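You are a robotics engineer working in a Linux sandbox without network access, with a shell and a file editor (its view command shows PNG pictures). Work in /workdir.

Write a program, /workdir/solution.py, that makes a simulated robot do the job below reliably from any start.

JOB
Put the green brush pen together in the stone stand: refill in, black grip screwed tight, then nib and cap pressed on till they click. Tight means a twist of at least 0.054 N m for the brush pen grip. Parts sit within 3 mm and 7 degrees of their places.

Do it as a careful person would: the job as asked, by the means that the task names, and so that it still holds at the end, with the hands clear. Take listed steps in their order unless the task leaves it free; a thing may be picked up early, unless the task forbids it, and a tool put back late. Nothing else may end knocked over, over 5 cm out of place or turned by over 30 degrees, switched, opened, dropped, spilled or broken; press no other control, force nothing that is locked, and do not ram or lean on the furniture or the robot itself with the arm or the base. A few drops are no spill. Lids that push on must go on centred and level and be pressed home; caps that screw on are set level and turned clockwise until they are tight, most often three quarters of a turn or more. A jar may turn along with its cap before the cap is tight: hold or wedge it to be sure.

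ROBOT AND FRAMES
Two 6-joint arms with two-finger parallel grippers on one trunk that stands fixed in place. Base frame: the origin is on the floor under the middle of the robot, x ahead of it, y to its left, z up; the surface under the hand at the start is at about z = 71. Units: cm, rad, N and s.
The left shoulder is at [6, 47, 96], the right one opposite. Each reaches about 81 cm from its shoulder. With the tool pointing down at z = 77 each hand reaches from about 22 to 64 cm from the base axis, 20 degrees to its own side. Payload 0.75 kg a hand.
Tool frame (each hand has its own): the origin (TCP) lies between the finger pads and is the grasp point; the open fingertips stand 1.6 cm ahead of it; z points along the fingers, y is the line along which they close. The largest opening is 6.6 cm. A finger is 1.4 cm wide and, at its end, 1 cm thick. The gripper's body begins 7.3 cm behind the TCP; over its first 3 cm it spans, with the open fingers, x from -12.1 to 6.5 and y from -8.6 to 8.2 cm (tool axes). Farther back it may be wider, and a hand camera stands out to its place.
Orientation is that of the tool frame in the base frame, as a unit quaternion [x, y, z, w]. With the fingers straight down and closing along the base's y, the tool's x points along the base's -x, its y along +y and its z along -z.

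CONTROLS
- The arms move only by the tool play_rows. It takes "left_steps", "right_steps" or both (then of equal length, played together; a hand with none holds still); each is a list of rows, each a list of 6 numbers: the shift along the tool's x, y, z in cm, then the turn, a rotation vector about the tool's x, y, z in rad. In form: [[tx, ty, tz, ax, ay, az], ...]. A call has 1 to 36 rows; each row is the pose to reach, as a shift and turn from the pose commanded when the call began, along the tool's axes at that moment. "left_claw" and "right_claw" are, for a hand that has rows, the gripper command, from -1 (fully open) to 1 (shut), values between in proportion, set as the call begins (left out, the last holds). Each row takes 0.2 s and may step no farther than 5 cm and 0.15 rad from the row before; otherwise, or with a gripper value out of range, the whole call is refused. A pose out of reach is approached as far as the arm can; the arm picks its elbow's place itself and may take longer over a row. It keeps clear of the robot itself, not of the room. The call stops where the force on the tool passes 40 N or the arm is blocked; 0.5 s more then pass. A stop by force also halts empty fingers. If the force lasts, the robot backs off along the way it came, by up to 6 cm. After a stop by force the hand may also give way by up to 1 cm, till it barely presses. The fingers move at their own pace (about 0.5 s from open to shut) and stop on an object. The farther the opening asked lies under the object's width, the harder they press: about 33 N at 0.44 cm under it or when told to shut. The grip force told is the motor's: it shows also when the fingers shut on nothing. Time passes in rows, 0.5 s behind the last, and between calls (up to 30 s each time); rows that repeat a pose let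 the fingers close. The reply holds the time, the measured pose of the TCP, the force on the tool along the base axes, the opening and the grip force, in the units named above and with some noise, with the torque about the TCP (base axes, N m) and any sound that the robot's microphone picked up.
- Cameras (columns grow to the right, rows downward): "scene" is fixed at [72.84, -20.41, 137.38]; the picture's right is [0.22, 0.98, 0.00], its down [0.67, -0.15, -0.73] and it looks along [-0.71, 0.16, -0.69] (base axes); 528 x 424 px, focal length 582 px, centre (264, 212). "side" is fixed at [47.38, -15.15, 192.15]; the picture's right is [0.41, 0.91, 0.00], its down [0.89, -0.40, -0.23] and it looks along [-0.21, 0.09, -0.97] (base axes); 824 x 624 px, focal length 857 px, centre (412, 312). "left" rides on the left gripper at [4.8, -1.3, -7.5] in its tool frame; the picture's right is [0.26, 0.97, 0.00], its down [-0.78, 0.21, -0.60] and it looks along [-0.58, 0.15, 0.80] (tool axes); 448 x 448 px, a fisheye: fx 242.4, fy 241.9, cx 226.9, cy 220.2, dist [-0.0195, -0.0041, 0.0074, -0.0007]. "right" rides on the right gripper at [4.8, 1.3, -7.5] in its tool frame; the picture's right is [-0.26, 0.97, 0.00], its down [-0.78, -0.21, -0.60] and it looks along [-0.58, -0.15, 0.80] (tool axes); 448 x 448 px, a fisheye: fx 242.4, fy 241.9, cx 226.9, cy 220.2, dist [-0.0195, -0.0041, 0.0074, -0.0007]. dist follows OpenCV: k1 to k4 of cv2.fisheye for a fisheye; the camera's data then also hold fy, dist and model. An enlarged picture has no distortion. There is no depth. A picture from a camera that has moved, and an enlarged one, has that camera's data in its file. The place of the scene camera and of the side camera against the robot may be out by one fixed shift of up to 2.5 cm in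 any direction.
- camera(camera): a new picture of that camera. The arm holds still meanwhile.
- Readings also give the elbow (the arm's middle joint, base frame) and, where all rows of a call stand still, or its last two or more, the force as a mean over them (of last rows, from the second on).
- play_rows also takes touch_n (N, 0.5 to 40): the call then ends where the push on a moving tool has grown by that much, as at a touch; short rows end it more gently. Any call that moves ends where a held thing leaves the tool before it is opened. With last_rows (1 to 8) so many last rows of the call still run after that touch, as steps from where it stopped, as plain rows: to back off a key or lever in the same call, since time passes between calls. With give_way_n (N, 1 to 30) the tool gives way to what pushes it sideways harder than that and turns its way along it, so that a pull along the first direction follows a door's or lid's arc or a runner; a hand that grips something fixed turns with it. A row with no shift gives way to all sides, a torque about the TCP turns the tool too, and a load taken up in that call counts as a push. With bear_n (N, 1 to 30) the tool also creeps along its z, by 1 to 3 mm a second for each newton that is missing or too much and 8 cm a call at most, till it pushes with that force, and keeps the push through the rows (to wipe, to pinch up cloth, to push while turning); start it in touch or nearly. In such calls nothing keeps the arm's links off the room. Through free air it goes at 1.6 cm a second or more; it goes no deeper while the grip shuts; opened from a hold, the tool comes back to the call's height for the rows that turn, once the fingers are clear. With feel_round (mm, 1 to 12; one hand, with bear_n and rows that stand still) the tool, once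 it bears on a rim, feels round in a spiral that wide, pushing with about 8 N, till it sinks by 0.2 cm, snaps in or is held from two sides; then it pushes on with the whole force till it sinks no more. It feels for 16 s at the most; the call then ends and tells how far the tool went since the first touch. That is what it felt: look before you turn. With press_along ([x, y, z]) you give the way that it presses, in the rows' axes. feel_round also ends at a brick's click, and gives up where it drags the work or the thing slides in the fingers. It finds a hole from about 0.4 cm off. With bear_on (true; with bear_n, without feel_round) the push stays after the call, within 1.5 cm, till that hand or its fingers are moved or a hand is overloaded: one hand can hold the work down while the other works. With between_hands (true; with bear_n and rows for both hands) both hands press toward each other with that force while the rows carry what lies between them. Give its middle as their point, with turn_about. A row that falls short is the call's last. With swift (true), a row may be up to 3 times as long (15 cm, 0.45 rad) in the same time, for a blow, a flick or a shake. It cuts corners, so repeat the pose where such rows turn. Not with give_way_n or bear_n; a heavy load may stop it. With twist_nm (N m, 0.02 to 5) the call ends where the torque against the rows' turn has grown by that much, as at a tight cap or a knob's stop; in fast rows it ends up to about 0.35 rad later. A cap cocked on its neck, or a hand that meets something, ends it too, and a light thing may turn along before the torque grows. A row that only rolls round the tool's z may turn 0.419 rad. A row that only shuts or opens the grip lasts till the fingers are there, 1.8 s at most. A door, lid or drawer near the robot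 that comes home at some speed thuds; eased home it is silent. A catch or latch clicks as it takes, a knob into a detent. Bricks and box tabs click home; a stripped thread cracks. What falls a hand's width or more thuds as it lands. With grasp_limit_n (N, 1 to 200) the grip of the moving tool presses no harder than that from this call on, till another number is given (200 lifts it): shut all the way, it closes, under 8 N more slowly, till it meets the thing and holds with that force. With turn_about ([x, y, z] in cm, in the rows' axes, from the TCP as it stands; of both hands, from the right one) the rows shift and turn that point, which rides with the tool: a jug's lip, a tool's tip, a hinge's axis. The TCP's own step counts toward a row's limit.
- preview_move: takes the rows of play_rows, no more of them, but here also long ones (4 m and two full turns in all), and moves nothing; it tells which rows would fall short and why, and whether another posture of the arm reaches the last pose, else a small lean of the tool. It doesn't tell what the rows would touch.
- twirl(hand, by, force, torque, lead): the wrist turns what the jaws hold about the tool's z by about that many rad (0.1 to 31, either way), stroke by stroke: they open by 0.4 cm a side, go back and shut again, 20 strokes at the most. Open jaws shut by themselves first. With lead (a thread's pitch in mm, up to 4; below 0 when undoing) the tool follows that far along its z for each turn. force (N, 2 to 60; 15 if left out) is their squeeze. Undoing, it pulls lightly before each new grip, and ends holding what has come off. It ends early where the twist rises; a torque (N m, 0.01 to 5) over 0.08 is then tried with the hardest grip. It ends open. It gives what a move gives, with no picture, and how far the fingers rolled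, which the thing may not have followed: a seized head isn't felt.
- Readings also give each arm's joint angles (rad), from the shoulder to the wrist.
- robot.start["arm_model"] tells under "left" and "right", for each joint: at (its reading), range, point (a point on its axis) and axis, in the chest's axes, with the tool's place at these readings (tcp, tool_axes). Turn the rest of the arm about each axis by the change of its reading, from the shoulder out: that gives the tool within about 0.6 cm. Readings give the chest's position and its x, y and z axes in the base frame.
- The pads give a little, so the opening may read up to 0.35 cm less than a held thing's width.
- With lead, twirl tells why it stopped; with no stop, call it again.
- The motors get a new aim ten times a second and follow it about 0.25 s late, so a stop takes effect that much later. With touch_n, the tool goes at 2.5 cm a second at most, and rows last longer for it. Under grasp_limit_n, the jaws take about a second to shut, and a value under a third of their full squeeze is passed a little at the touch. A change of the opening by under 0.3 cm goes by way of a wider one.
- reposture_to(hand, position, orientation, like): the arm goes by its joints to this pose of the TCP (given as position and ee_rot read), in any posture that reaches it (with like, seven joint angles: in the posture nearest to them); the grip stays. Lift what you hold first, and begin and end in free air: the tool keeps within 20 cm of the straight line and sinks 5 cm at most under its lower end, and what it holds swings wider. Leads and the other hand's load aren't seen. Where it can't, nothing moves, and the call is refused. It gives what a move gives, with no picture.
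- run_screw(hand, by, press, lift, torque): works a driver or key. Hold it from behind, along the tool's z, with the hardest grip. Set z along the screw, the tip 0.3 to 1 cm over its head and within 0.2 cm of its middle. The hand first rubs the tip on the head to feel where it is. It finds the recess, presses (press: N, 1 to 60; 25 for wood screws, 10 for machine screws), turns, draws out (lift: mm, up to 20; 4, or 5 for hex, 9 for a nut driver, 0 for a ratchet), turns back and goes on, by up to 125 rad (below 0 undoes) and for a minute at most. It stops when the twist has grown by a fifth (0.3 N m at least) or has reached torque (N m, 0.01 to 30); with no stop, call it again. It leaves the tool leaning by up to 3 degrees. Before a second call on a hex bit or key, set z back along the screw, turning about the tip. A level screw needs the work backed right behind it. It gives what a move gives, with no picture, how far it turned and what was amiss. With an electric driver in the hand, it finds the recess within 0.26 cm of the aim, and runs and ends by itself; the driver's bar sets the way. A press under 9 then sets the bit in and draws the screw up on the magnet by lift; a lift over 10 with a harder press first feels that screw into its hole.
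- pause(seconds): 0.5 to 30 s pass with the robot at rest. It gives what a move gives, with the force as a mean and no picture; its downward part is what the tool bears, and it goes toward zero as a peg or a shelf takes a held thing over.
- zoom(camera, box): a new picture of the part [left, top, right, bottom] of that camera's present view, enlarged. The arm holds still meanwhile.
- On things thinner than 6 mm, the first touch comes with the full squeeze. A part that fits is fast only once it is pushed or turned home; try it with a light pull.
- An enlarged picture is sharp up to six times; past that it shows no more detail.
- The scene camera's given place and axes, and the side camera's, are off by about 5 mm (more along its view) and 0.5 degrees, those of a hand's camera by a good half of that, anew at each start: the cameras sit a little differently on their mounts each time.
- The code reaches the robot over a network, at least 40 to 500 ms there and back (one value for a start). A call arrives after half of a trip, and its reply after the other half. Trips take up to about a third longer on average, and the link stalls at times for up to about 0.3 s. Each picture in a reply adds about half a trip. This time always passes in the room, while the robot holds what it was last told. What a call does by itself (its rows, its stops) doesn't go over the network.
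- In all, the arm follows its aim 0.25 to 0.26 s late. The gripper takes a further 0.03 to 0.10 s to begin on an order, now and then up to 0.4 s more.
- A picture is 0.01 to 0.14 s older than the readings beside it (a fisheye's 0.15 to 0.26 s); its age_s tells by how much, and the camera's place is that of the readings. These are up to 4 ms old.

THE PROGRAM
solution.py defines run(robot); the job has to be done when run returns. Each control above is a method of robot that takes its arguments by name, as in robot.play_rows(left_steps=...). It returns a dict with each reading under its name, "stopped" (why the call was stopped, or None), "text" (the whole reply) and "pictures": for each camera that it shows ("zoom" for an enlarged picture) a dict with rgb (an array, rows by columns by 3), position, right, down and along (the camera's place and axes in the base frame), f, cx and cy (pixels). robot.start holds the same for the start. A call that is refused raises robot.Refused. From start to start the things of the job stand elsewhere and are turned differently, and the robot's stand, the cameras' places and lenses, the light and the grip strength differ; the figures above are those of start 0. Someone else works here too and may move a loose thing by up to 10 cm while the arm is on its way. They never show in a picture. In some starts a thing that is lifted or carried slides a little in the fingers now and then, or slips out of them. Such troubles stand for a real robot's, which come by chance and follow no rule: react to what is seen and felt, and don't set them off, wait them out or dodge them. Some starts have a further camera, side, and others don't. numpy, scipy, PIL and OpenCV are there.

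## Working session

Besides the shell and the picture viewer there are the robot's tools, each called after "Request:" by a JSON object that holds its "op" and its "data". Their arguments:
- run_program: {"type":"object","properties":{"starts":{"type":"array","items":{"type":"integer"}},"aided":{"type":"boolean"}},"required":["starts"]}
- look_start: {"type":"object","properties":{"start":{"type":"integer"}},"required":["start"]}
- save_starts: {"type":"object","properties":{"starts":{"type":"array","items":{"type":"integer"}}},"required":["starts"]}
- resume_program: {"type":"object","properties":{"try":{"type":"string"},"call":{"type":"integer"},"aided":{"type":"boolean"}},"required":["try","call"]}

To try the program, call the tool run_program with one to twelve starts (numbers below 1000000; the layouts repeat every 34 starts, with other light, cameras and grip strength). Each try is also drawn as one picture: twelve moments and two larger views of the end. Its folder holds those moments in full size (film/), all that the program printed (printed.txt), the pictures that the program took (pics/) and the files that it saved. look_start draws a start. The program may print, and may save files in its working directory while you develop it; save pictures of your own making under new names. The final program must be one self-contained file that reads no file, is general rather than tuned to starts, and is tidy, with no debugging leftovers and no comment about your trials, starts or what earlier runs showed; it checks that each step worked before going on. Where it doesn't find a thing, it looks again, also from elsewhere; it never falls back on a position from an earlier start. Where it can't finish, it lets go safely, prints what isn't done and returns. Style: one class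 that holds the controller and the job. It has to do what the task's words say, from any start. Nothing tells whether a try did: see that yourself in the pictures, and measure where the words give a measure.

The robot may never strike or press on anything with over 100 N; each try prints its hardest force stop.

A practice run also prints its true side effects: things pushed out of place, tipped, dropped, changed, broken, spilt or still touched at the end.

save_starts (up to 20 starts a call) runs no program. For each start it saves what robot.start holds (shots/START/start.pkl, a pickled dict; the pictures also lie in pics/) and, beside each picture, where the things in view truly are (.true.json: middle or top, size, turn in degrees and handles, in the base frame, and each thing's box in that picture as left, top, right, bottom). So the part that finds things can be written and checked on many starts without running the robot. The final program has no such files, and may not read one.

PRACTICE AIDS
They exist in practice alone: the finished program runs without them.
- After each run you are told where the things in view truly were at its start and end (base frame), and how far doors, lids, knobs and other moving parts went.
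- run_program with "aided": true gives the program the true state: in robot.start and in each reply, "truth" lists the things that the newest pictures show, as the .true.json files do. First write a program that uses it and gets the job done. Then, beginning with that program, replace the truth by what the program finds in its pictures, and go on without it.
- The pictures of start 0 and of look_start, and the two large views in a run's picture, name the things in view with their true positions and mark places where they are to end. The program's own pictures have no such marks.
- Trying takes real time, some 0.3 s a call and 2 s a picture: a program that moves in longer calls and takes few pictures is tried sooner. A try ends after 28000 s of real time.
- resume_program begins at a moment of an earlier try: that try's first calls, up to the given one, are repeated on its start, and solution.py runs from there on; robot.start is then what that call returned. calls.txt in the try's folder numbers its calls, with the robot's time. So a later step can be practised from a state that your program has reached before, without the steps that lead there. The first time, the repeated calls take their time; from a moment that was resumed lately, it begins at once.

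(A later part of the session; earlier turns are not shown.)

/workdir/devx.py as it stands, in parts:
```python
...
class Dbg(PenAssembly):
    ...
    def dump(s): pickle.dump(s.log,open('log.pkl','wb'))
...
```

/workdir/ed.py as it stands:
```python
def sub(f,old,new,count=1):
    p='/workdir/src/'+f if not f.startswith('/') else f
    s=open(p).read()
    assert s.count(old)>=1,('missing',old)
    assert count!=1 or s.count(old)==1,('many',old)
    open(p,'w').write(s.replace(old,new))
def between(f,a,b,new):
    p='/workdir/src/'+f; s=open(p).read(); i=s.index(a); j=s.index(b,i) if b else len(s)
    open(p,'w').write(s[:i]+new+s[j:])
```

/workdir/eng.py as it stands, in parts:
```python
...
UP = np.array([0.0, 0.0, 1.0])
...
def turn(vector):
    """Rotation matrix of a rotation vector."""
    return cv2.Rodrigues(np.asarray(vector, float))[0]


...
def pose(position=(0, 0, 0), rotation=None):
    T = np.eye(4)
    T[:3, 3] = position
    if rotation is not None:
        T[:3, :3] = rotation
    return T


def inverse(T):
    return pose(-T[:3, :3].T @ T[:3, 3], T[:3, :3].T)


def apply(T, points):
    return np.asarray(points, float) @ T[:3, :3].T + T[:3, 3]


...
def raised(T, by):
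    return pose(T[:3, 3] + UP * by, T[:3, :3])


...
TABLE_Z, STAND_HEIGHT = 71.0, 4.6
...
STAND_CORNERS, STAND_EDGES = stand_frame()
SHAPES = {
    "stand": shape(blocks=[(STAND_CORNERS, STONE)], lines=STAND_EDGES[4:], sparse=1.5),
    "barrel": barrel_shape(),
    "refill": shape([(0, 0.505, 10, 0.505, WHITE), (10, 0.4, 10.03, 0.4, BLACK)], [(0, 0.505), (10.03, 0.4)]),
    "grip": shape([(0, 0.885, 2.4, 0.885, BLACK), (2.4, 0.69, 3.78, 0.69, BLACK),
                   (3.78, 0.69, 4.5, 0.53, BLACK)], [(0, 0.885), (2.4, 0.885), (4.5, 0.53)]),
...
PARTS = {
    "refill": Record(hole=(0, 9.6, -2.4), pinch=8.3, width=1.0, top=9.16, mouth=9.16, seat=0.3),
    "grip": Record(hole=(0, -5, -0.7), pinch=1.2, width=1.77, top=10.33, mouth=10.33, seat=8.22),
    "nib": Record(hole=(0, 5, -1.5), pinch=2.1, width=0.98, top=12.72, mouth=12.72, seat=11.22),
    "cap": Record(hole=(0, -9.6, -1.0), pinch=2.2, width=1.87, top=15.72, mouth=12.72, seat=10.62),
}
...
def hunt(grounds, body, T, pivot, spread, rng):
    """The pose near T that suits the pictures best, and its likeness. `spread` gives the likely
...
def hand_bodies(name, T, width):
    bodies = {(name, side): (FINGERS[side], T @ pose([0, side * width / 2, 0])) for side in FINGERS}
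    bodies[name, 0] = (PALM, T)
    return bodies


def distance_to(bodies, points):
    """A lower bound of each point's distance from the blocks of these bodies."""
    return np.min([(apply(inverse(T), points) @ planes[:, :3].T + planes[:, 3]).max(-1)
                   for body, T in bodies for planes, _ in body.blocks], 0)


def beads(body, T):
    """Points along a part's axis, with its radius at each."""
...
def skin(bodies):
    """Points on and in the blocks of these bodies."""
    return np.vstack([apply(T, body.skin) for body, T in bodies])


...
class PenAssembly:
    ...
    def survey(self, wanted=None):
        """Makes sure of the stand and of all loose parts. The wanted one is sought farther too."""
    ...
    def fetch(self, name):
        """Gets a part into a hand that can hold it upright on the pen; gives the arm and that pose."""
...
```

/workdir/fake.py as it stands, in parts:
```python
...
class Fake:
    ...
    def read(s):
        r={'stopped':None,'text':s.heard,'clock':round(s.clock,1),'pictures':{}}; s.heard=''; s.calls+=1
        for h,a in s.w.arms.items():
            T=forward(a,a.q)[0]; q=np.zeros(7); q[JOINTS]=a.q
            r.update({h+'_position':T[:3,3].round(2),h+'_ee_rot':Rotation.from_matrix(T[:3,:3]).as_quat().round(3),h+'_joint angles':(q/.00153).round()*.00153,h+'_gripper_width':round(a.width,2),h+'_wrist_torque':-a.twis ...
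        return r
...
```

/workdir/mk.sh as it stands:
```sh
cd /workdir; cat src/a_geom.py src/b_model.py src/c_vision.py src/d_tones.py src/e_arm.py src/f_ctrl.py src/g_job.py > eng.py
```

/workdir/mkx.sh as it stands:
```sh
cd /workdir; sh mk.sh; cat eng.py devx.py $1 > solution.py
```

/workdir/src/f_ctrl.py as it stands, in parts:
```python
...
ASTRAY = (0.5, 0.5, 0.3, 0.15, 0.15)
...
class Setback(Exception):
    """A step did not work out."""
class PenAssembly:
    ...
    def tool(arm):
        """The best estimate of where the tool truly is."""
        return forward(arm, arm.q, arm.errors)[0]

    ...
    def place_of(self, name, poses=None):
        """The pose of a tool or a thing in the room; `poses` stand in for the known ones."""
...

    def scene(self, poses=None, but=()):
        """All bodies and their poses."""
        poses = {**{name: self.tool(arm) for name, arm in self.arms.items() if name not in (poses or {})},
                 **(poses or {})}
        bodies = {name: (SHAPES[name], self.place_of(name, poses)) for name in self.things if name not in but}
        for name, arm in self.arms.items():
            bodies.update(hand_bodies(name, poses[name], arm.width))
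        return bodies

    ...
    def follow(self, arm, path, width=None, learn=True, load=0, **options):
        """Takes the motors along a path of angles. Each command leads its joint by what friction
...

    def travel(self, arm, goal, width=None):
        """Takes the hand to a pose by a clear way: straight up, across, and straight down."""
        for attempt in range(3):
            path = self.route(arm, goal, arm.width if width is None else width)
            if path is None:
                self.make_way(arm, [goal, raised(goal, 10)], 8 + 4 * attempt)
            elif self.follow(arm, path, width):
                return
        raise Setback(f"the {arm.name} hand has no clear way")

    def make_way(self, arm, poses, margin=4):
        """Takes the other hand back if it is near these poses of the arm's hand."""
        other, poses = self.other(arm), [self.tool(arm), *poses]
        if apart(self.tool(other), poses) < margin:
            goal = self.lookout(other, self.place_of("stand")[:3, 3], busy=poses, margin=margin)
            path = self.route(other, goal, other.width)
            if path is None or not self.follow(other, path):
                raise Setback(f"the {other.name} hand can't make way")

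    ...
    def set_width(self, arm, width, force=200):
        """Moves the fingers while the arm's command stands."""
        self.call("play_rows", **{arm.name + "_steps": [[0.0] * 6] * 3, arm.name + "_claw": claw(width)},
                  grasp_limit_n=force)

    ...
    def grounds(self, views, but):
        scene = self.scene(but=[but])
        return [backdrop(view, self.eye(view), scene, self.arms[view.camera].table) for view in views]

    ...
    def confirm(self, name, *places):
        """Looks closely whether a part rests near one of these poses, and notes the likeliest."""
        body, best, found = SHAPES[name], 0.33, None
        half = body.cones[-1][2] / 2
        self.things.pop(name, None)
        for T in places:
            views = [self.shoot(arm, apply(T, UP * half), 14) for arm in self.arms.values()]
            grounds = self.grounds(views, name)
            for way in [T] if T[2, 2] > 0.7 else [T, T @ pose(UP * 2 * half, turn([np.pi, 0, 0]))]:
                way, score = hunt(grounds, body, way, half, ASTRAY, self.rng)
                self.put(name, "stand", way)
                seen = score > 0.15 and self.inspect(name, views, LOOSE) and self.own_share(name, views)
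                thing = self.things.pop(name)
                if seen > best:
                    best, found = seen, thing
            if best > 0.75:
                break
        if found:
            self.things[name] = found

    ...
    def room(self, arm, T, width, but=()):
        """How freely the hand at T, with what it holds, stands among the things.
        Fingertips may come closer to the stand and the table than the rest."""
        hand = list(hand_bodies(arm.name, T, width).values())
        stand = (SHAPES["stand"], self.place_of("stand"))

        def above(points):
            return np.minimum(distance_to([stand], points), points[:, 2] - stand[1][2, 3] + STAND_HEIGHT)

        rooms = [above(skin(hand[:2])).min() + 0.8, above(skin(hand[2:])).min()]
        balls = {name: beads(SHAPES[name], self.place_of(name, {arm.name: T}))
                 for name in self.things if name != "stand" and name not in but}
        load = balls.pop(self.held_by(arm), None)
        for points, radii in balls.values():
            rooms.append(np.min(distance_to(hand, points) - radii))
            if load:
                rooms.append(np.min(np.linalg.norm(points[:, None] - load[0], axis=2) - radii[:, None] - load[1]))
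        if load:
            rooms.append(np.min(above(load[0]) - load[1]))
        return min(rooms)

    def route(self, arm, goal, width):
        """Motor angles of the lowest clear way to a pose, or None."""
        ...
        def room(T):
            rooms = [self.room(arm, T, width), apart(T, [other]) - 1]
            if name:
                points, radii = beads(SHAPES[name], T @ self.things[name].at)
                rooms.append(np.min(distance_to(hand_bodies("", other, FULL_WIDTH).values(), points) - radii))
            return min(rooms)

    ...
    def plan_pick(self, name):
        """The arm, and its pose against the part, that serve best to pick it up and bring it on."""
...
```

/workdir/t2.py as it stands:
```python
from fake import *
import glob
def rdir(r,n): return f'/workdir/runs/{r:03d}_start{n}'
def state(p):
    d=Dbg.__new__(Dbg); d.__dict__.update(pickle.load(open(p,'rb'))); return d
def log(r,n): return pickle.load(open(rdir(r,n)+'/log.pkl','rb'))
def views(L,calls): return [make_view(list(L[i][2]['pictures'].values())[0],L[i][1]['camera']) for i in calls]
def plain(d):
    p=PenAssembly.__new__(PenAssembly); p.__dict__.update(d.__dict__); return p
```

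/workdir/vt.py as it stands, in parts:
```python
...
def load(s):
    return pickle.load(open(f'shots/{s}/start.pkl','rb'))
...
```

Request:
{"op": "run_program", "data": {"starts": [3006,3011,3016,3021,3029,3034,3037,3042], "aided": true}}

```text
start 3006: the program ran to its end; ended at 772 s after 264 calls; force stops 0; side effects: bp ink on the floor; picture: runs/027_start3006/film.png
truly, at the start (base frame, cm): ink refill middle [44.0, 17.6, 78.2], turned -90.0 degrees; brush pen grip middle [44.0, 3.0, 77.1], turned -90.0 degrees; brush nib middle [44.0, 13.0, 76.3], turned -90.0 degrees; green brush pen cap middle [44.0, -1.6, 77.4], turned -90.0 degrees; brush pen barrel middle [44.0, 8.0, 77.4], turned -90.0 degrees; stone pen stand middle [42.0, 8.0, 73.3], turned -90.0 degrees; left table drawer middle [49.1, -12.0, 61.2], slid to 0.0 (shut 0.0, open 28.0); sponge middle [67.0, 24.0, 72.6]
truly, at the end (base frame, cm): ink refill middle [27.5, -8.7, 0.5], turned -69.0 degrees; brush pen grip middle [44.0, 3.0, 77.1], turned -90.0 degrees; brush nib middle [53.1, 15.2, 71.5], turned -168.0 degrees; green brush pen cap middle [52.6, 18.9, 73.8], turned 173.0 degrees; brush pen barrel middle [44.0, 8.0, 77.4], turned -90.0 degrees; stone pen stand middle [42.0, 8.0, 73.3], turned -90.0 degrees; sponge middle [67.0, 24.0, 72.6]; dried-out brown marker middle [78.7, 29.6, 71.7], turned -90.0 degrees; olive gel pen middle [73.3, -7.1, 71.4], turned -94.0 degrees; thick black marker middle [73.2, -9.7, 71.8], turned -97.0 degrees; left table drawer middle [49.1, -12.0, 61.2], slid to 0.0 (shut 0.0, open 28.0); long double marker cap middle [70.2, -11.7, 71.6], turned 81.0 degrees; black brush pen middle [77.3, -11.6, 71.5], turned -98.0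 degrees; peach gel pen middle [74.6, -13.5, 71.5], turned -99.0 degrees; aqua click pen middle [80.0, -9.4, 71.5], turned -104.0 degrees; grey twin-tip pen middle [73.7, -14.5, 71.4], turned -100.0 degrees
truly, parts that move: left table drawer slides from 0 (shut) to 280 (open) mm: 0 at the start, 0 to 0 on the way, 0 at the end; broad pen nib turns from 0 (shut) to 2 (open) degrees: 0 at the start, 0 to 0 on the way, 0 at the end; pen button slides from 0 (shut) to 5 (open) mm: -0 at the start, -0 to -0 on the way, -0 at the end
refill:[-16,-17,-75.1/90 e74.0]l where it seems to be;[-16,-17,-75.1/90 e73.9]l where it seems to be;[-16,-17,-75.1/90 e74.1]l where it seems to be; | refill:nofirst | nib:[-7,4,0.5/90 e0.1]OK | cap:[1,9,2.8/0 e0.0]OK

start 3011: the program ran to its end; ended at 876 s after 280 calls; force stops 0; side effects: none; picture: runs/027_start3011/film.png
truly, at the start (base frame, cm): ink refill middle [44.0, -2.4, 78.2], turned -90.0 degrees; brush pen grip middle [44.0, -17.0, 77.1], turned -90.0 degrees; brush nib middle [44.0, -7.0, 76.3], turned -90.0 degrees; green brush pen cap middle [44.0, -21.6, 77.4], turned -90.0 degrees; brush pen barrel middle [44.0, -12.0, 77.4], turned -90.0 degrees; stone pen stand middle [42.0, -12.0, 73.3], turned -90.0 degrees; sponge middle [67.0, 4.0, 72.6]; short grey twin marker cap middle [66.0, -47.6, 72.1], turned 92.0 degrees; long double marker cap middle [70.2, -31.7, 71.6], turned 81.0 degrees; white gel pen middle [68.6, -44.4, 71.4], turned -90.0 degrees; frosted gel pen middle [70.0, -41.9, 71.4], turned -97.0 degrees; blue gel pen middle [69.0, -48.6, 71.9], turned -89.0 degrees; thick black marker middle [73.2, -29.7, 71.8], turned -97.0 degrees; left table drawer middle [49.2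, -32.0, 61.2], slid to 0.0 (shut 0.0, open 28.0); short black twin marker cap middle [65.8, -51.8, 71.4], turned 90.0 degrees; black charcoal pencil middle [70.8, -45.9, 71.4], turned -88.0 degrees
truly, at the end (base frame, cm): ink refill middle [40.8, 4.4, 71.5], turned 111.0 degrees; brush pen grip middle [44.7, -27.7, 73.2], turned -55.0 degrees; brush nib middle [47.6, -30.2, 73.2], turned -9.0 degrees; green brush pen cap middle [44.0, -21.6, 77.4], turned -90.0 degrees; left table drawer middle [49.2, -32.0, 61.2], slid to 0.0 (shut 0.0, open 28.0); brush pen barrel middle [44.0, -12.0, 77.4], turned -90.0 degrees; stone pen stand middle [42.0, -12.0, 73.3], turned -90.0 degrees; broad pen nib middle [67.6, -33.4, 71.4], turned to 0.0 degrees (shut 0.0, open 2.0); white gel pen middle [68.6, -44.4, 71.4], turned -90.0 degrees; frosted gel pen middle [70.0, -41.9, 71.4], turned -97.0 degrees; thick black marker middle [73.2, -29.7, 71.8], turned -97.0 degrees; short red twin marker cap middle [65.8, -47.0, 71.4], turned 92.0 degrees; short grey twin marker cap middle [66.0, -47.6, 72.1], turned 92.0 degrees; olive gel pen middle [73.3, -27.1, 71.4], turned -94.0 degrees; grey twin-tip pen middle [73.7, -34.4, 71.4], turned -100.0 degrees; grey rollerball pen middle [73.4, -23.5, 71.5], turned -92.0 degrees
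truly, parts that move: left table drawer slides from 0 (shut) to 280 (open) mm: 0 at the start, 0 to 0 on the way, 0 at the end; pen button slides from 0 (shut) to 5 (open) mm: -0 at the start, -0 to -0 on the way, -0 at the end; broad pen nib turns from 0 (shut) to 2 (open) degrees: 0 at the start, 0 to 0 on the way, 0 at the end
refill:[-4,10,5.0/0 e15.4]l where it seems to be;[-4,10,5.0/0 e16.6]l where it seems to be;[-4,10,5.0/0 e10.9]l where it seems to be; | grip:[-2,6,2.2/0 e0.1]OK | refill:nofirst | nib:[-2,3,2.2/0 e0.1]OK

start 3016: the program ran to its end; ended at 859 s after 327 calls; force stops 0; side effects: bp cap is still touched; picture: runs/027_start3016/film.png
truly, at the start (base frame, cm): ink refill middle [39.0, 12.6, 78.2], turned -90.0 degrees; brush pen grip middle [39.0, -2.0, 77.1], turned -90.0 degrees; brush nib middle [39.0, 8.0, 76.3], turned -90.0 degrees; green brush pen cap middle [39.0, -6.6, 77.4], turned -90.0 degrees; brush pen barrel middle [39.0, 3.0, 77.4], turned -90.0 degrees; stone pen stand middle [37.0, 3.0, 73.3], turned -90.0 degrees; long double marker cap middle [65.2, -16.7, 71.6], turned 81.0 degrees; left table drawer middle [44.1, -17.0, 61.2], slid to 0.0 (shut 0.0, open 28.0); thick black marker middle [68.2, -14.7, 71.8], turned -97.0 degrees; olive gel pen middle [68.3, -12.1, 71.4], turned -94.0 degrees; white gel pen middle [63.6, -29.4, 71.4], turned -90.0 degrees; frosted gel pen middle [65.0, -27.0, 71.4], turned -97.0 degrees; short grey twin marker cap middle [61.0, -32.7, 72.1], turned 92.0 degrees; short red twin marker cap middle [60.8, -32.0, 71.4], turned 92.0 degrees; grey rollerball pen middle [68.4, -8.5, 71.5], turned -92.0 degrees; grey twin-tip pen middle [68.7, -19.5, 71.4],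 turned -100.0 degrees
truly, at the end (base frame, cm): ink refill middle [48.3, 6.5, 71.5], turned -175.0 degrees; brush pen grip middle [39.0, -2.0, 77.1], turned -90.0 degrees; brush nib middle [47.4, 13.7, 73.2], turned -64.0 degrees; green brush pen cap middle [9.2, 5.0, 14.9], turned 42.0 degrees; brush pen barrel middle [39.0, 3.0, 77.4], turned -90.0 degrees; stone pen stand middle [37.0, 3.0, 73.3], turned -90.0 degrees; left table drawer middle [44.1, -17.0, 61.2], slid to 0.0 (shut 0.0, open 28.0); sponge middle [62.0, 19.0, 72.6]; grey rollerball pen middle [68.4, -8.5, 71.5], turned -92.0 degrees; olive gel pen middle [68.3, -12.1, 71.4], turned -94.0 degrees; long double marker cap middle [65.2, -16.7, 71.6], turned 81.0 degrees; thick black marker middle [68.2, -14.7, 71.8], turned -97.0 degrees; grey twin-tip pen middle [68.7, -19.5, 71.4], turned -100.0 degrees; peach gel pen middle [69.6, -18.5, 71.5], turned -99.0 degrees; black brush pen middle [72.3, -16.6, 71.5], turned -98.0 degrees; black double marker middle [71.7, -17.8, 71.5], turned -99.0 degrees
truly, parts that move: left table drawer slides from 0 (shut) to 280 (open) mm: 0 at the start, 0 to 0 on the way, 0 at the end; broad pen nib turns from 0 (shut) to 2 (open) degrees: 0 at the start, 0 to 0 on the way, 0 at the end; pen button slides from 0 (shut) to 5 (open) mm: -0 at the start, -0 to -0 on the way, -0 at the end
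refill:[-1,4,0.5/90 e2.3]gers missed the refill;[-1,3,0.5/90 e2.3]l where it seems to be;[-1,3,0.5/90 e0.0]OK | refill:[-2,10,0.5/90 e0.0]OK | nib:[2,10,2.2/0 e0.1]OK | cap:[-30,2,-60.7/90 e70.5]no longer where it was; cap is not to be seen;[-30,2,-60.7/90 e70.7]no longer where it was;

start 3021: the program ran to its end; ended at 956 s after 373 calls; force stops 0; side effects: bp grip is still touched; picture: runs/027_start3021/film.png
truly, at the start (base frame, cm): ink refill middle [44.0, 17.6, 78.2], turned -90.0 degrees; brush pen grip middle [44.0, 3.0, 77.1], turned -90.0 degrees; brush nib middle [44.0, 13.0, 76.3], turned -90.0 degrees; green brush pen cap middle [44.0, -1.6, 77.4], turned -90.0 degrees; brush pen barrel middle [44.0, 8.0, 77.4], turned -90.0 degrees; stone pen stand middle [42.0, 8.0, 73.3], turned -90.0 degrees; sponge middle [67.0, 24.0, 72.6]
truly, at the end (base frame, cm): ink refill middle [54.6, 6.3, 76.0], turned -123.0 degrees; brush pen grip middle [10.6, 1.5, 15.7], turned -82.0 degrees; brush nib middle [52.9, 14.9, 71.5], turned 12.0 degrees; green brush pen cap middle [44.0, -1.6, 77.4], turned -90.0 degrees; brush pen barrel middle [44.0, 8.0, 77.4], turned -90.0 degrees; stone pen stand middle [42.0, 8.0, 73.3], turned -90.0 degrees; sponge middle [67.0, 24.0, 72.6]; grey rollerball pen middle [73.4, -3.5, 71.5], turned -92.0 degrees; dried-out brown marker middle [78.7, 29.6, 71.7], turned -90.0 degrees; olive gel pen middle [73.3, -7.1, 71.4], turned -94.0 degrees; left table drawer middle [49.2, -12.0, 61.2], slid to 0.0 (shut 0.0, open 28.0); thick black marker middle [73.2, -9.7, 71.8], turned -97.0 degrees; long double marker cap middle [70.2, -11.7, 71.6], turned 81.0 degrees; broad pen nib middle [67.6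, -13.4, 71.4], turned to 0.0 degrees (shut 0.0, open 2.0); peach gel pen middle [74.6, -13.5, 71.5], turned -99.0 degrees; black brush pen middle [77.3, -11.6, 71.5], turned -98.0 degrees
truly, parts that move: left table drawer slides from 0 (shut) to 280 (open) mm: 0 at the start, 0 to 0 on the way, 0 at the end; broad pen nib turns from 0 (shut) to 2 (open) degrees: 0 at the start, 0 to 0 on the way, 0 at the end; pen button slides from 0 (shut) to 5 (open) mm: -0 at the start, -0 to -0 on the way, -0 at the end
refill:[-3,-10,5.0/0 e0.1]OK | grip:[-33,-6,-59.9/65 e67.6]p where it seems to be;grip is not to be seen;grip is not to be seen; | refill:[-3,6,5.0/0 e0.1]OK | nib:[-3,7,0.5/90 e0.1]OK

start 3029: the program ran to its end; ended at 748 s after 270 calls; force stops 0; side effects: none; picture: runs/027_start3029/film.png
truly, at the start (base frame, cm): ink refill middle [44.0, 2.6, 78.2], turned -90.0 degrees; brush pen grip middle [44.0, -12.0, 77.1], turned -90.0 degrees; brush nib middle [44.0, -2.0, 76.3], turned -90.0 degrees; green brush pen cap middle [44.0, -16.6, 77.4], turned -90.0 degrees; brush pen barrel middle [44.0, -7.0, 77.4], turned -90.0 degrees; stone pen stand middle [42.0, -7.0, 73.3], turned -90.0 degrees; sponge middle [67.0, 9.0, 72.6]
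truly, at the end (base frame, cm): ink refill middle [23.2, 2.1, 5.1], turned -63.0 degrees; brush pen grip middle [44.3, -22.7, 73.2], turned -62.0 degrees; brush nib middle [47.3, -25.1, 73.2], turned -63.0 degrees; green brush pen cap middle [44.0, -16.6, 77.4], turned -90.0 degrees; left table drawer middle [49.1, -27.0, 61.2], slid to 0.0 (shut 0.0, open 28.0); brush pen barrel middle [44.0, -7.0, 77.4], turned -90.0 degrees; stone pen stand middle [42.0, -7.0, 73.3], turned -90.0 degrees; broad pen nib middle [67.6, -28.4, 71.4], turned to 0.0 degrees (shut 0.0, open 2.0); long double marker cap middle [70.2, -26.7, 71.6], turned 81.0 degrees; thick black marker middle [73.2, -24.7, 71.8], turned -97.0 degrees; white gel pen middle [68.6, -39.4, 71.4], turned -90.0 degrees; frosted gel pen middle [70.0, -37.0, 71.4], turned -97.0 degrees; short red twin marker cap middle [65.8, -42.0, 71.4], turned 92.0 degrees; olive gel pen middle [73.3, -22.1, 71.4], turned -94.0 degrees; short grey twin marker cap middle [66.0, -42.7, 72.1], turned 92.0 degrees; grey twin-tip pen middle [73.7, -29.5, 71.4], turned -100.0 degrees
truly, parts that move: left table drawer slides from 0 (shut) to 280 (open) mm: 0 at the start, 0 to 0 on the way, 0 at the end; broad pen nib turns from 0 (shut) to 2 (open) degrees: 0 at the start, 0 to 0 on the way, 0 at the end; pen button slides from 0 (shut) to 5 (open) mm: -0 at the start, -0 to -0 on the way, -0 at the end
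refill:[-21,9,-70.5/90 e68.4]l where it seems to be;[-21,9,-70.5/90 e68.3]l where it seems to be;[-21,9,-70.5/90 e67.4]l where it seems to be; | grip:[-3,-3,2.2/0 e0.1]OK | refill:nofirst | nib:[-4,1,2.2/0 e0.0]OK

start 3034: the program ran to its end; ended at 1177 s after 423 calls; force stops 0; side effects: bp cap is still touched; picture: runs/027_start3034/film.png
truly, at the start (base frame, cm): ink refill middle [34.0, 7.6, 78.2], turned -90.0 degrees; brush pen grip middle [34.0, -7.0, 77.1], turned -90.0 degrees; brush nib middle [34.0, 3.0, 76.3], turned -90.0 degrees; green brush pen cap middle [34.0, -11.6, 77.4], turned -90.0 degrees; brush pen barrel middle [34.0, -2.0, 77.4], turned -90.0 degrees; stone pen stand middle [32.0, -2.0, 73.3], turned -90.0 degrees; long double marker cap middle [60.2, -21.7, 71.6], turned 81.0 degrees; thick black marker middle [63.2, -19.7, 71.8], turned -97.0 degrees; sponge middle [57.0, 14.0, 72.6]
truly, at the end (base frame, cm): ink refill middle [33.6, 0.3, 76.1], turned -99.0 degrees; brush pen grip middle [34.0, -7.0, 77.1], turned -90.0 degrees; brush nib middle [42.2, -12.7, 73.2], turned -69.0 degrees; green brush pen cap middle [7.0, -8.1, 14.9], turned 159.0 degrees; brush pen barrel middle [34.0, -2.0, 77.4], turned -90.0 degrees; stone pen stand middle [32.0, -2.0, 73.3], turned -90.0 degrees; sponge middle [57.0, 14.0, 72.6]; grey rollerball pen middle [63.4, -13.5, 71.5], turned -92.0 degrees; olive gel pen middle [63.3, -17.1, 71.4], turned -94.0 degrees; thick black marker middle [63.2, -19.7, 71.8], turned -97.0 degrees; broad pen nib middle [57.6, -23.4, 71.4], turned to 0.0 degrees (shut 0.0, open 2.0); long double marker cap middle [60.2, -21.7, 71.6], turned 81.0 degrees; dried-out brown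 marker middle [68.7, 19.6, 71.7], turned -90.0 degrees; peach gel pen middle [64.6, -23.5, 71.5], turned -99.0 degrees; grey twin-tip pen middle [63.7, -24.5, 71.4], turned -100.0 degrees; black brush pen middle [67.3, -21.6, 71.5], turned -98.0 degrees
truly, parts that move: left table drawer slides from 0 (shut) to 280 (open) mm: 0 at the start, 0 to 0 on the way, 0 at the end; broad pen nib turns from 0 (shut) to 2 (open) degrees: 0 at the start, 0 to 0 on the way, 0 at the end; pen button slides from 0 (shut) to 5 (open) mm: -0 at the start, -0 to -0 on the way, -0 at the end
refill:[-3,5,5.0/0 e0.1]OK | refill:[-0,2,0.5/90 e2.3]l where it seems to be;[-0,2,0.5/90 e3.2]gers missed the refill;[-0,2,0.5/90 e4.1]gers missed the refill; | nib:[-2,9,2.2/0 e0.1]OK | cap: cap is not to be seen; cap is not to be seen; cap is not to be seen;

start 3037: the program ran to its end; ended at 892 s after 287 calls; force stops 5, the hardest at 43 N; side effects: bp stand is still touched; bp grip is still touched; picture: runs/027_start3037/film.png
truly, at the start (base frame, cm): ink refill middle [39.0, 7.6, 78.2], turned -90.0 degrees; brush pen grip middle [39.0, -7.0, 77.1], turned -90.0 degrees; brush nib middle [39.0, 3.0, 76.3], turned -90.0 degrees; green brush pen cap middle [39.0, -11.6, 77.4], turned -90.0 degrees; brush pen barrel middle [39.0, -2.0, 77.4], turned -90.0 degrees; stone pen stand middle [37.0, -2.0, 73.3], turned -90.0 degrees; broad pen nib middle [62.6, -23.4, 71.4], turned to 0.0 degrees (shut 0.0, open 2.0); long double marker cap middle [65.2, -21.7, 71.6], turned 81.0 degrees; short grey twin marker cap middle [61.0, -37.7, 72.1], turned 92.0 degrees; short red twin marker cap middle [60.8, -37.0, 71.4], turned 92.0 degrees; thick black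 marker middle [68.2, -19.7, 71.8], turned -97.0 degrees; white gel pen middle [63.6, -34.4, 71.4], turned -90.0 degrees; frosted gel pen middle [65.0, -32.0, 71.4], turned -97.0 degrees; olive gel pen middle [68.3, -17.1, 71.4], turned -94.0 degrees; sponge middle [62.0, 14.0, 72.6]; grey rollerball pen middle [68.4, -13.5, 71.5], turned -92.0 degrees
truly, at the end (base frame, cm): ink refill middle [48.0, -2.9, 76.0], turned -57.0 degrees; brush pen grip middle [11.4, 5.8, 14.9], turned -95.0 degrees; brush nib middle [29.0, 0.2, 71.5], turned 40.0 degrees; green brush pen cap middle [39.0, -11.6, 77.4], turned -90.0 degrees; stone pen stand middle [37.0, -2.0, 73.3], turned -90.0 degrees; brush pen barrel middle [39.0, -2.0, 77.4], turned -90.0 degrees; left table drawer middle [44.1, -22.0, 61.2], slid to 0.0 (shut 0.0, open 28.0); sponge middle [62.0, 14.0, 72.6]; grey rollerball pen middle [68.4, -13.5, 71.5], turned -92.0 degrees; broad pen nib middle [62.6, -23.4, 71.4], turned to 0.0 degrees (shut 0.0, open 2.0); olive gel pen middle [68.3, -17.1, 71.4], turned -94.0 degrees; long double marker cap middle [65.2, -21.7, 71.6], turned 81.0 degrees; thick black marker middle [68.2, -19.7, 71.8], turned -97.0 degrees; pen button middle [69.5, -18.1, 71.4], slid to -0.0 (shut 0.0, open 0.5); short red twin marker cap middle [60.8, -37.0, 71.4], turned 92.0 degrees; short grey twin marker cap middle [61.0, -37.7, 72.1], turned 92.0 degrees
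truly, parts that move: broad pen nib turns from 0 (shut) to 2 (open) degrees: 0 at the start, 0 to 0 on the way, 0 at the end; left table drawer slides from 0 (shut) to 280 (open) mm: 0 at the start, 0 to 0 on the way, 0 at the end; pen button slides from 0 (shut) to 5 (open) mm: -0 at the start, -0 to -0 on the way, -0 at the end
refill:[-2,4,5.0/0 e0.1]OK | grip:[-28,8,-60.7/98 e67.0]p where it seems to be;[-28,8,-60.7/98 e69.3]no longer where it was;[-28,8,-60.7/98 e69.4]no longer where it was; | refill:[-2,-7,5.0/0 e0.1]OK | nib:[-10,2,-4.1/90 e0.2]fingers missed the nib;[-10,2,-4.1/90 e0.1]fingers missed the nib;[-10,2,-4.1/90 e0.1] hand has no clear way;

start 3042: the program ran to its end; ended at 965 s after 328 calls; force stops 0; side effects: bp ink on the floor; picture: runs/027_start3042/film.png
truly, at the start (base frame, cm): ink refill middle [44.0, 7.6, 78.2], turned -90.0 degrees; brush pen grip middle [44.0, -7.0, 77.1], turned -90.0 degrees; brush nib middle [44.0, 3.0, 76.3], turned -90.0 degrees; green brush pen cap middle [44.0, -11.6, 77.4], turned -90.0 degrees; brush pen barrel middle [44.0, -2.0, 77.4], turned -90.0 degrees; stone pen stand middle [42.0, -2.0, 73.3], turned -90.0 degrees; sponge middle [67.0, 14.0, 72.6]
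truly, at the end (base frame, cm): ink refill middle [29.8, 3.6, 0.5], turned -53.0 degrees; brush pen grip middle [44.0, -7.0, 77.1], turned -90.0 degrees; brush nib middle [44.4, -16.9, 73.2], turned -55.0 degrees; green brush pen cap middle [52.3, 8.8, 73.8], turned -64.0 degrees; brush pen barrel middle [44.0, -2.0, 77.4], turned -90.0 degrees; stone pen stand middle [42.0, -2.0, 73.3], turned -90.0 degrees; sponge middle [67.0, 14.0, 72.6]; dried-out brown marker middle [78.7, 19.6, 71.7], turned -90.0 degrees; grey rollerball pen middle [73.4, -13.5, 71.5], turned -92.0 degrees; olive gel pen middle [73.3, -17.1, 71.4], turned -94.0 degrees; left table drawer middle [49.1, -22.0, 61.2], slid to 0.0 (shut 0.0, open 28.0); thick black marker middle [73.2, -19.7, 71.8], turned -97.0 degrees; pen button middle [74.5, -18.1, 71.4], slid to -0.0 (shut 0.0, open 0.5); long double marker cap middle [70.2, -21.7, 71.6], turned 81.0 degrees; broad pen nib middle [67.6, -23.4, 71.4], turned to 0.0 degrees (shut 0.0, open 2.0); black brush pen middle [77.3, -21.6, 71.5], turned -98.0 degrees
truly, parts that move: left table drawer slides from 0 (shut) to 280 (open) mm: 0 at the start, 0 to 0 on the way, 0 at the end; broad pen nib turns from 0 (shut) to 2 (open) degrees: 0 at the start, 0 to 0 on the way, 0 at the end; pen button slides from 0 (shut) to 5 (open) mm: -0 at the start, -0 to -0 on the way, -0 at the end
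refill:[-14,6,-75.1/90 e71.6]l where it seems to be;[-14,6,-75.1/90 e71.5]l where it seems to be;[-14,6,-75.1/90 e71.2]l where it seems to be; | refill:nofirst | nib:[-4,7,2.2/0 e0.1]OK | cap:[-3,9,2.8/0 e0.0]OK
```

```bash
cd /workdir; sed -n '/DROP nib/,$p' runs/027_start3037/dbg.txt | grep -v " see \|^      left\|^      right\|^      nib\|reposture_to None\|play_rows None \['stops\|TRUE\|inspect" | cut -c1-135 | head -50; ls runs/027_start3037/st | grep pick | tr '\n' ' '
```

```text
232 ## DROP nib [-4.76 -2.08  4.53]
234 r mv 5 by [-6.26 -8.9  -0.6 ] miss [-0.15  0.02  0.69] dq [  6 -30   4  -2   1   4] F [-4.6, -5.4, -2.8] w 6.59
235 l mv 10 by [-5.54 16.96  9.9 ] miss [-0.06 -0.12  0.6 ] dq [  1 -15   1   6  -4  -5] F [1.1, -2.6, 1.1] w 6.57
236 r mv 5 by [ 6.45  8.92 -0.75] miss [-0.06 -0.02  0.09] dq [ 1 -6  4  0 -4  2] F [-1.6, -0.1, -3.8] w 6.59
240 >> seat_gap nib -> inf cpu 2.0 clock 733.4
240 >> confirm grip -> None cpu 0.0 clock 733.4
240 >> search grip .. [38.75 -4.31 75.6 ] 20 -> None cpu 5.4 clock 733.4
242 >> own_share nib .. -> 0.872 cpu 0.0 clock 733.4
242 >> confirm nib [27.18 -0.35 71.76] [27.12 -0.36 71.72] [27.69 -1.24 70.96] [30.82 -6.1  71.98] [30.73  0.97 72.37] -> None cpu 1.8 
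242 >> search nib .. [38.75 -4.31 75.6 ] 20 -> None cpu 9.2 clock 733.4
242 >> survey nib -> None cpu 20.7 clock 733.4
242 >> plan_pick nib -> ('left', array([-0.83,  1.17,  2.46])) cpu 5.8 clock 733.4
243 r mv 2 by [-1.77 -2.47 -0.14] miss [0.02 0.14 0.56] dq [  2 -13  -3  -2   0  -2] F [2.5, 5.0, 2.7] w 6.59
244 l mv 11 by [  0.12 -13.06 -19.26] miss [ 0.07 -0.07 -0.03] dq [-1  3 -5  3  1 -3] F [1.9, -5.4, -1.2] w 2.35
246 l mv 3 by [-0.    0.04 -1.73] miss [ 0.06 -0.09  0.7 ] dq [  1 -11  -5  -3  15  12] F [-5.5, 7.2, 7.5] w 2.36
248 l mv 2 by [-0.04  0.07 -0.25] miss [ 0.06 -0.11  0.27] dq [ 0 -5 -1  0  0  0] F [-6.8, 12.4, 2.6] w 2.36
249 l mv 2 by [-0.06  0.11 -0.25] miss [ 0.07 -0.12  0.24] dq [ 0 -4 -1 -2 -1  0] F [-0.1, -0.7, 6.2] w 2.36
250 l mv 1 by [0. 0. 0.] miss [-0.02 -0.01  0.03] dq [ 0 -1  0  0  0  0] F [-0.7, 1.9, 0.8] w 2.36
Setback the fingers missed the nib
253 !! play_rows stopped in row 6 (left hand): the force on the tool passed its limit at 40 N (the readings are from after the stop); t
254 l mv 12 by [-0.18 13.29 19.68] miss [ -1.13 -12.75 -16.27] dq [ 152  792 -742   14  362  245] F [2.2, -6.2, 1.0] w 6.6
255 l mv 9 by [ 1.24 12.87 16.44] miss [-0.01 -0.14  0.33] dq [ 2 -7 -1  0 -4 -4] F [-1.0, 0.4, -2.3] w 6.6
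256 r mv 2 by [ 1.72  2.37 -0.49] miss [-0.07 -0.01  0.03] dq [ 0 -3  4  4 -4 -8] F [1.2, 2.9, -2.5] w 6.59
258 >> find_stand .. -> True cpu 10.8 clock 793.4
262 >> own_share nib .. -> 0.895 cpu 0.0 clock 793.4
262 >> confirm nib [27.39 -0.49 71.32] -> None cpu 3.0 clock 793.4
262 >> confirm grip -> None cpu 0.0 clock 793.4
262 >> search grip .. [38.82 -4.24 75.6 ] 20 -> None cpu 5.2 clock 793.4
262 >> survey nib -> None cpu 24.2 clock 793.4
262 >> plan_pick nib -> ('left', array([-0.83,  1.17,  2.46])) cpu 6.1 clock 793.4
263 r mv 3 by [-1.92 -2.21 -0.12] miss [ 0.05 -0.03  0.45] dq [  2 -14   2 -15  -3  15] F [0.6, -2.5, 0.3] w 6.59
264 l mv 11 by [  0.03 -13.03 -18.86] miss [ 0.01  0.21 -0.46] dq [-1 11 -5 -1  6 -5] F [-4.1, 8.1, -2.2] w 2.36
266 l mv 2 by [ 0.01 -0.18 -1.36] miss [ 0.06 -0.11  0.61] dq [  0 -12   0   0   7   6] F [-4.4, 7.0, 10.4] w 2.4
268 l mv 2 by [-0.04  0.06 -0.25] miss [ 0.06 -0.11  0.26] dq [ 0 -4 -3  1  3  6] F [-6.4, 9.7, 5.5] w 2.38
269 l mv 2 by [-0.06  0.11 -0.25] miss [ 0.07 -0.11  0.24] dq [ 0 -3 -2 -1  2  0] F [0.0, -1.3, 8.2] w 2.37
270 l mv 1 by [0. 0. 0.] miss [-0.   -0.    0.01] dq [0 0 0 0 0 1] F [-2.6, 3.2, 4.2] w 2.37
Setback the fingers missed the nib
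273 !! play_rows stopped in row 6 (left hand): the force on the tool passed its limit at 40 N (the readings are from after the stop); t
274 l mv 12 by [-0.14 13.42 19.72] miss [ -1.31 -12.89 -16.94] dq [ 156  805 -741   16  346  261] F [1.4, -3.3, 1.8] w 6.63
275 l mv 9 by [ 1.42 13.01 17.12] miss [ 0.06 -0.16  0.27] dq [-1 -4 -2  5 -5 -9] F [-0.2, -1.5, 0.8] w 6.63
276 r mv 3 by [ 1.99  2.15 -0.35] miss [-0.01  0.    0.04] dq [ 3 -3  3 -8 -5  3] F [3.0, 2.1, -1.6] w 6.59
280 >> own_share nib .. -> 0.9 cpu 0.0 clock 857.9
280 >> confirm nib [27.33 -0.47 71.41] -> None cpu 3.3 clock 857.9
280 >> confirm grip -> None cpu 0.0 clock 857.9
280 >> search grip .. [38.82 -4.24 75.6 ] 20 -> None cpu 5.7 clock 857.9
280 >> survey nib -> None cpu 12.5 clock 857.9
280 >> plan_pick nib -> ('left', array([-0.83,  1.17,  2.46])) cpu 7.2 clock 857.9
281 r mv 3 by [-1.96 -2.22 -0.05] miss [ 0.05 -0.01  0.3 ] dq [  3 -10   3 -23  -5  23] F [2.1, 0.8, -1.5] w 6.59
282 !! play_rows stopped in row 12 (left hand): the force on the tool passed its limit at 41 N (the readings are from after the stop); 
283 l mv 10 by [ -0.09 -12.98 -18.59] miss [0.55 0.73 1.66] dq [-14 -45  27  -6  17  16] F [-1.0, 1.0, 4.4] w 2.49
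116pick.pkl 132pick.pkl 148pick.pkl 156pick.pkl 186pick.pkl 18pick.pkl 215pick.pkl 242pick.pkl 262pick.pkl 280pick.pkl 39pick.pkl 65pick.pkl 
```

```bash
cd /workdir; cat > e6.py <<'EOF'
from ed import *
between('f_ctrl.py','    def travel(','    def make_way(','''    def travel(self, arm, goal, width=None):
        """Takes the hand to a pose by a clear way: straight up, across, and straight down.
        The fingers go to `width` at once if they have room for it, and else on arrival."""
        early = width if width and self.room(arm, self.tool(arm), width) > 1 else None
        for attempt in range(3):
            path = self.route(arm, goal, early or arm.width)
            if path is None:
                self.make_way(arm, [goal, raised(goal, 10)], 8 + 4 * attempt)
            elif self.follow(arm, path, early):
                if width != early:
                    self.set_width(arm, width)
                return
        raise Setback(f"the {arm.name} hand has no clear way")

''')
sub('f_ctrl.py','''        rooms = [above(skin(hand[:2])).min() + 0.8, above(skin(hand[2:])).min()]
''','''        outside = skin(hand)
        rooms = [np.min(above(outside) + 0.8 * (apply(inverse(T), outside)[:, 2] > 1))]
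''')
sub('f_ctrl.py','''                way, score = hunt(grounds, body, way, half, ASTRAY, self.rng)
''','''                way, score = hunt(grounds, body, way, half, np.maximum(ASTRAY, [0, 0, along, 0, 0]), self.rng)
''')
sub('f_ctrl.py','''            grounds = self.grounds(views, name)
            for way in [T] if T[2, 2] > 0.7 else [T, T @ pose(UP * 2 * half, turn([np.pi, 0, 0]))]:''','''            grounds, standing = self.grounds(views, name), T[2, 2] > 0.7
            along = 0 if standing else half / 4
            for way in [T] if standing else [T, T @ pose(UP * 2 * half, turn([np.pi, 0, 0]))]:''')
EOF
python e6.py; sh mk.sh; cat > t7.py <<'EOF'
from t2 import *
r,n,c,name=int(sys.argv[1]),int(sys.argv[2]),sys.argv[3],sys.argv[4]
p=plain(state(rdir(r,n)+f'/st/{c}.pkl')); arm,hold=p.plan_pick(name); G=p.place_of(name)@hold; S=inverse(p.place_of('stand'))
print(arm.name,hold[:3,3],'tool',(S@G)[:3].round(2),'part',(S@p.place_of(name))[:3,2:].T)
for up in (0,.6):
  T=raised(G,up); print('up',up,'room',p.room(arm,T,PARTS[name].width+1.3,but=[name]))
  for key,b in hand_bodies(arm.name,T,PARTS[name].width+1.4).items():
    edge=apply(p.place_of('stand'),np.vstack([np.linspace(a,c,60) for a,c in STAND_EDGES[4:12]])); d=distance_to([b],edge)
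    print(key,'lowest',skin([b])[:,2].min().round(2),'to stand edges',d.min().round(2),apply(inverse(T),edge[d.argmin()]))
EOF
python t7.py 27 3037 242pick nib; for n in 3011 3034; do sed -n '/DROP refill/,$p' runs/027_start$n/dbg.txt | grep -A1 "own_share refill\|RES" | grep -v "^--\| see \| mv " | cut -c1-110 | paste - - | sed 's/cpu.*clock [0-9.]*//' | head -14; done
```

```text
52 >> own_share refill .. -> 0.08 	      TRUE [-4.1  9.8  5. ] 0 EST [-8.31  4.1   0.82]
54 >> own_share refill .. -> 0.027 	      TRUE [-4.1  9.8  5. ] 0 EST [2.74 6.81 0.25]
56 >> own_share refill .. -> 0.486 	      TRUE [-4.1  9.8  5. ] 0 EST [-7.69 -2.87 -3.08]
78 >> own_share refill .. -> 0.131 	      TRUE [-4.1  9.8  5. ] 0 EST [-8.09  1.06 -0.17]
78 >> own_share refill .. -> 0.126 	      TRUE [-4.1  9.8  5. ] 0 EST [-8.08  1.71 -0.2 ]
80 >> own_share refill .. -> 0.474 	      TRUE [-4.1  9.8  5. ] 0 EST [-7.63 -4.15 -3.28]
82 >> own_share refill .. -> 0.147 	      TRUE [-4.1  9.8  5. ] 0 EST [-8.33  4.07  0.88]
98 >> own_share refill .. -> 0.2 	      TRUE [-4.1  9.8  5. ] 0 EST [-7.58 -3.56 -3.35]
98 >> own_share refill .. -> 0.333 	      TRUE [-4.1  9.8  5. ] 0 EST [-7.32 -3.81 -3.46]
100 >> own_share refill .. -> 0.424 	      TRUE [-4.1  9.8  5. ] 0 EST [-7.59  6.43 -3.6 ]
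102 >> own_share refill .. -> 0.148 	      TRUE [-4.1  9.8  5. ] 0 EST [-8.07  1.18 -0.24]
102 >> own_share refill .. -> 0.149 	      TRUE [-4.1  9.8  5. ] 0 EST [-8.09  1.48 -0.14]
104 >> own_share refill .. -> 0.483 	      TRUE [-4.1  9.8  5. ] 0 EST [-7.77  7.92 -5.09]
## RES refill:[-4,10,5.0/0 e15.4]l where it seems to be;[-4,10,5.0/0 e16.6]l where it seems to be;[-4,10,5.0/0	112 >> own_share refill .. -> 0.146 
45 >> own_share refill .. -> 0.747 	      TRUE [-3.4  5.   5. ] 0 EST [-3.37  5.05  5.02]
47 >> own_share refill .. -> 0.774 	      TRUE [-3.4  5.   5. ] 0 EST [-3.37  5.05  5.03]
## RES refill:[-3,5,5.0/0 e0.1]OK	69 >> own_share refill .. -> 0.645 
      TRUE [-0.4  2.3  0.5] 90 EST [-2.64  2.69  0.52]	73 >> own_share refill .. -> 0.403 
      TRUE [-0.4  2.3  0.5] 90 EST [-2.76  2.56  0.63]	73 >> own_share refill .. -> 0.62 
      TRUE [-0.4  2.3  0.5] 90 EST [-2.7   2.7   0.51]	83 >> own_share refill .. -> 0.507 
      TRUE [-0.4  2.3  0.5] 90 EST [-2.63  2.73  0.56]	83 >> own_share refill .. -> 0.444 
      TRUE [-0.4  2.3  0.5] 90 EST [-2.23  3.29 -0.01]	85 >> own_share refill .. -> 0.553 
      TRUE [-0.4  2.3  0.5] 90 EST [-3.57  2.83  0.52]	106 >> own_share refill .. -> 0.432 
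      TRUE [-0.4  2.3  0.5] 90 EST [-4.37  3.23  0.29]	## RES refill:[-0,2,0.5/90 e2.3]l where it seems to be;[-0,2,0.5/90 e3.2]gers missed the refill;[-0,2,0.5/90 e
## RES nib:[-2,9,2.2/0 e0.1]OK	## RES cap: cap is not to be seen; cap is not to be seen; cap is not to be seen;Traceback (most recent call last):
  File "/workdir/t7.py", line 3, in <module>
    p=plain(state(rdir(r,n)+f'/st/{c}.pkl')); arm,hold=p.plan_pick(name); G=p.place_of(name)@hold; S=inverse(p.place_of('stand'))
                                                       ~~~~~~~~~~~^^^^^^
  File "<string>", line 1321, in plan_pick
fake.Setback: no hand can take the nib where it seems to be
```

View /workdir/runs/027_start3034/ov/083.jpg

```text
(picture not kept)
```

```bash
cd /workdir; cat > e7.py <<'EOF'
from ed import *
sub('f_ctrl.py','''        stand = (SHAPES["stand"], self.place_of("stand"))

        def above(points):
            return np.minimum(distance_to([stand], points), points[:, 2] - stand[1][2, 3] + STAND_HEIGHT)

        outside = skin(hand)
        rooms = [np.min(above(outside) + 0.8 * (apply(inverse(T), outside)[:, 2] > 1))]
''','''        outside = skin(hand)
        rooms = [np.min(self.above(outside) + 0.8 * (apply(inverse(T), outside)[:, 2] > 1))]
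''')
sub('f_ctrl.py','np.min(above(load[0]) - load[1])','np.min(self.above(load[0]) - load[1])')
sub('f_ctrl.py','''    def scene(self, poses=None, but=()):''','''    def above(self, points):
        """How far each point is from the stand and the table."""
        stand = self.place_of("stand")
        return np.minimum(distance_to([(SHAPES["stand"], stand)], points), points[:, 2] - stand[2, 3] + STAND_HEIGHT)

    def scene(self, poses=None, but=()):''')
sub('f_ctrl.py','''                thing = self.things.pop(name)
                if seen > best:
''','''                points, radii = beads(body, self.place_of(name))
                thing = self.things.pop(name)
                if seen > best and (standing or abs(np.min(self.above(points) - radii)) < 0.6):
''')
EOF
python e7.py; sh mk.sh; ls runs/027_start3034/st | grep survey | sort -n | tr '\n' ' '; ls runs/027_start3011/st | grep survey | sort -n| tr '\n' ' '; ls runs/027_start3016/st | grep survey | sort -n| tr '\n' ' '; grep -n "DROP" runs/027_start3034/dbg.txt runs/027_start3016/dbg.txt runs/027_start3011/dbg.txt | head; cat > xs.py <<'EOF'
def run(robot):
    import glob
    out=sys.stdout; S=int(os.getcwd().split('start')[-1].split('_')[0]); sys.stdout=open('dbg.txt','w')
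    c={3034:60,3016:36,3011:40}[S]; f=min(glob.glob(f'/workdir/runs/027_start{S}/st/*survey.pkl'),key=lambda p:abs(int(os.path.basename(p)[:-10])-c))
    s=Dbg(robot,f); s.log=[]; s.robot=robot
    for h,a in s.arms.items(): a.first_view.image=np.zeros((448,448,3),np.float32)
    try:
        s.survey('refill'); s.fetch('refill'); print('OK')
    except Exception: traceback.print_exc(file=sys.stdout,limit=-1)
    s.log=[x for x in s.log if x[0] in('camera','zoom')][:14]; s.dump()
    sys.stdout.close(); sys.stdout=out
    L=open('dbg.txt').read().split('\n'); print(f); print('\n'.join(a[:45]+b for a,b in zip(L,L[1:]) if 'own_share' in a),L[-2])
EOF
sh mkx.sh xs.py
```

```text
12survey.pkl 36survey.pkl 60survey.pkl 77survey.pkl 101survey.pkl 117survey.pkl 140survey.pkl 171survey.pkl 190survey.pkl 269survey.pkl 345survey.pkl 12survey.pkl 40survey.pkl 70survey.pkl 86survey.pkl 104survey.pkl 136survey.pkl 176survey.pkl 196survey.pkl 212survey.pkl 248survey.pkl 12survey.pkl 36survey.pkl 65survey.pkl 73survey.pkl 91survey.pkl 123survey.pkl 143survey.pkl 169survey.pkl 190survey.pkl 215survey.pkl 297survey.pkl runs/027_start3034/dbg.txt:62:35 ## DROP refill [-3.33  5.16  4.46]
runs/027_start3034/dbg.txt:129:59 ## DROP refill [-4.74  3.57  2.66]
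runs/027_start3034/dbg.txt:398:139 ## DROP nib [-2.54  8.61  3.69]
runs/027_start3034/dbg.txt:507:189 ## DROP cap [-4.92 -8.66  3.54]
runs/027_start3016/dbg.txt:63:35 ## DROP refill [-4.47  0.8   3.44]
runs/027_start3016/dbg.txt:262:90 ## DROP refill [2.71 9.11 1.94]
runs/027_start3016/dbg.txt:389:142 ## DROP nib [2.35 9.97 3.92]
runs/027_start3016/dbg.txt:491:189 ## DROP cap [-4.89 -1.43  4.93]
runs/027_start3011/dbg.txt:68:39 ## DROP refill [-4.23  9.64  4.96]
runs/027_start3011/dbg.txt:481:135 ## DROP grip [-1.03  6.55  2.66]
```

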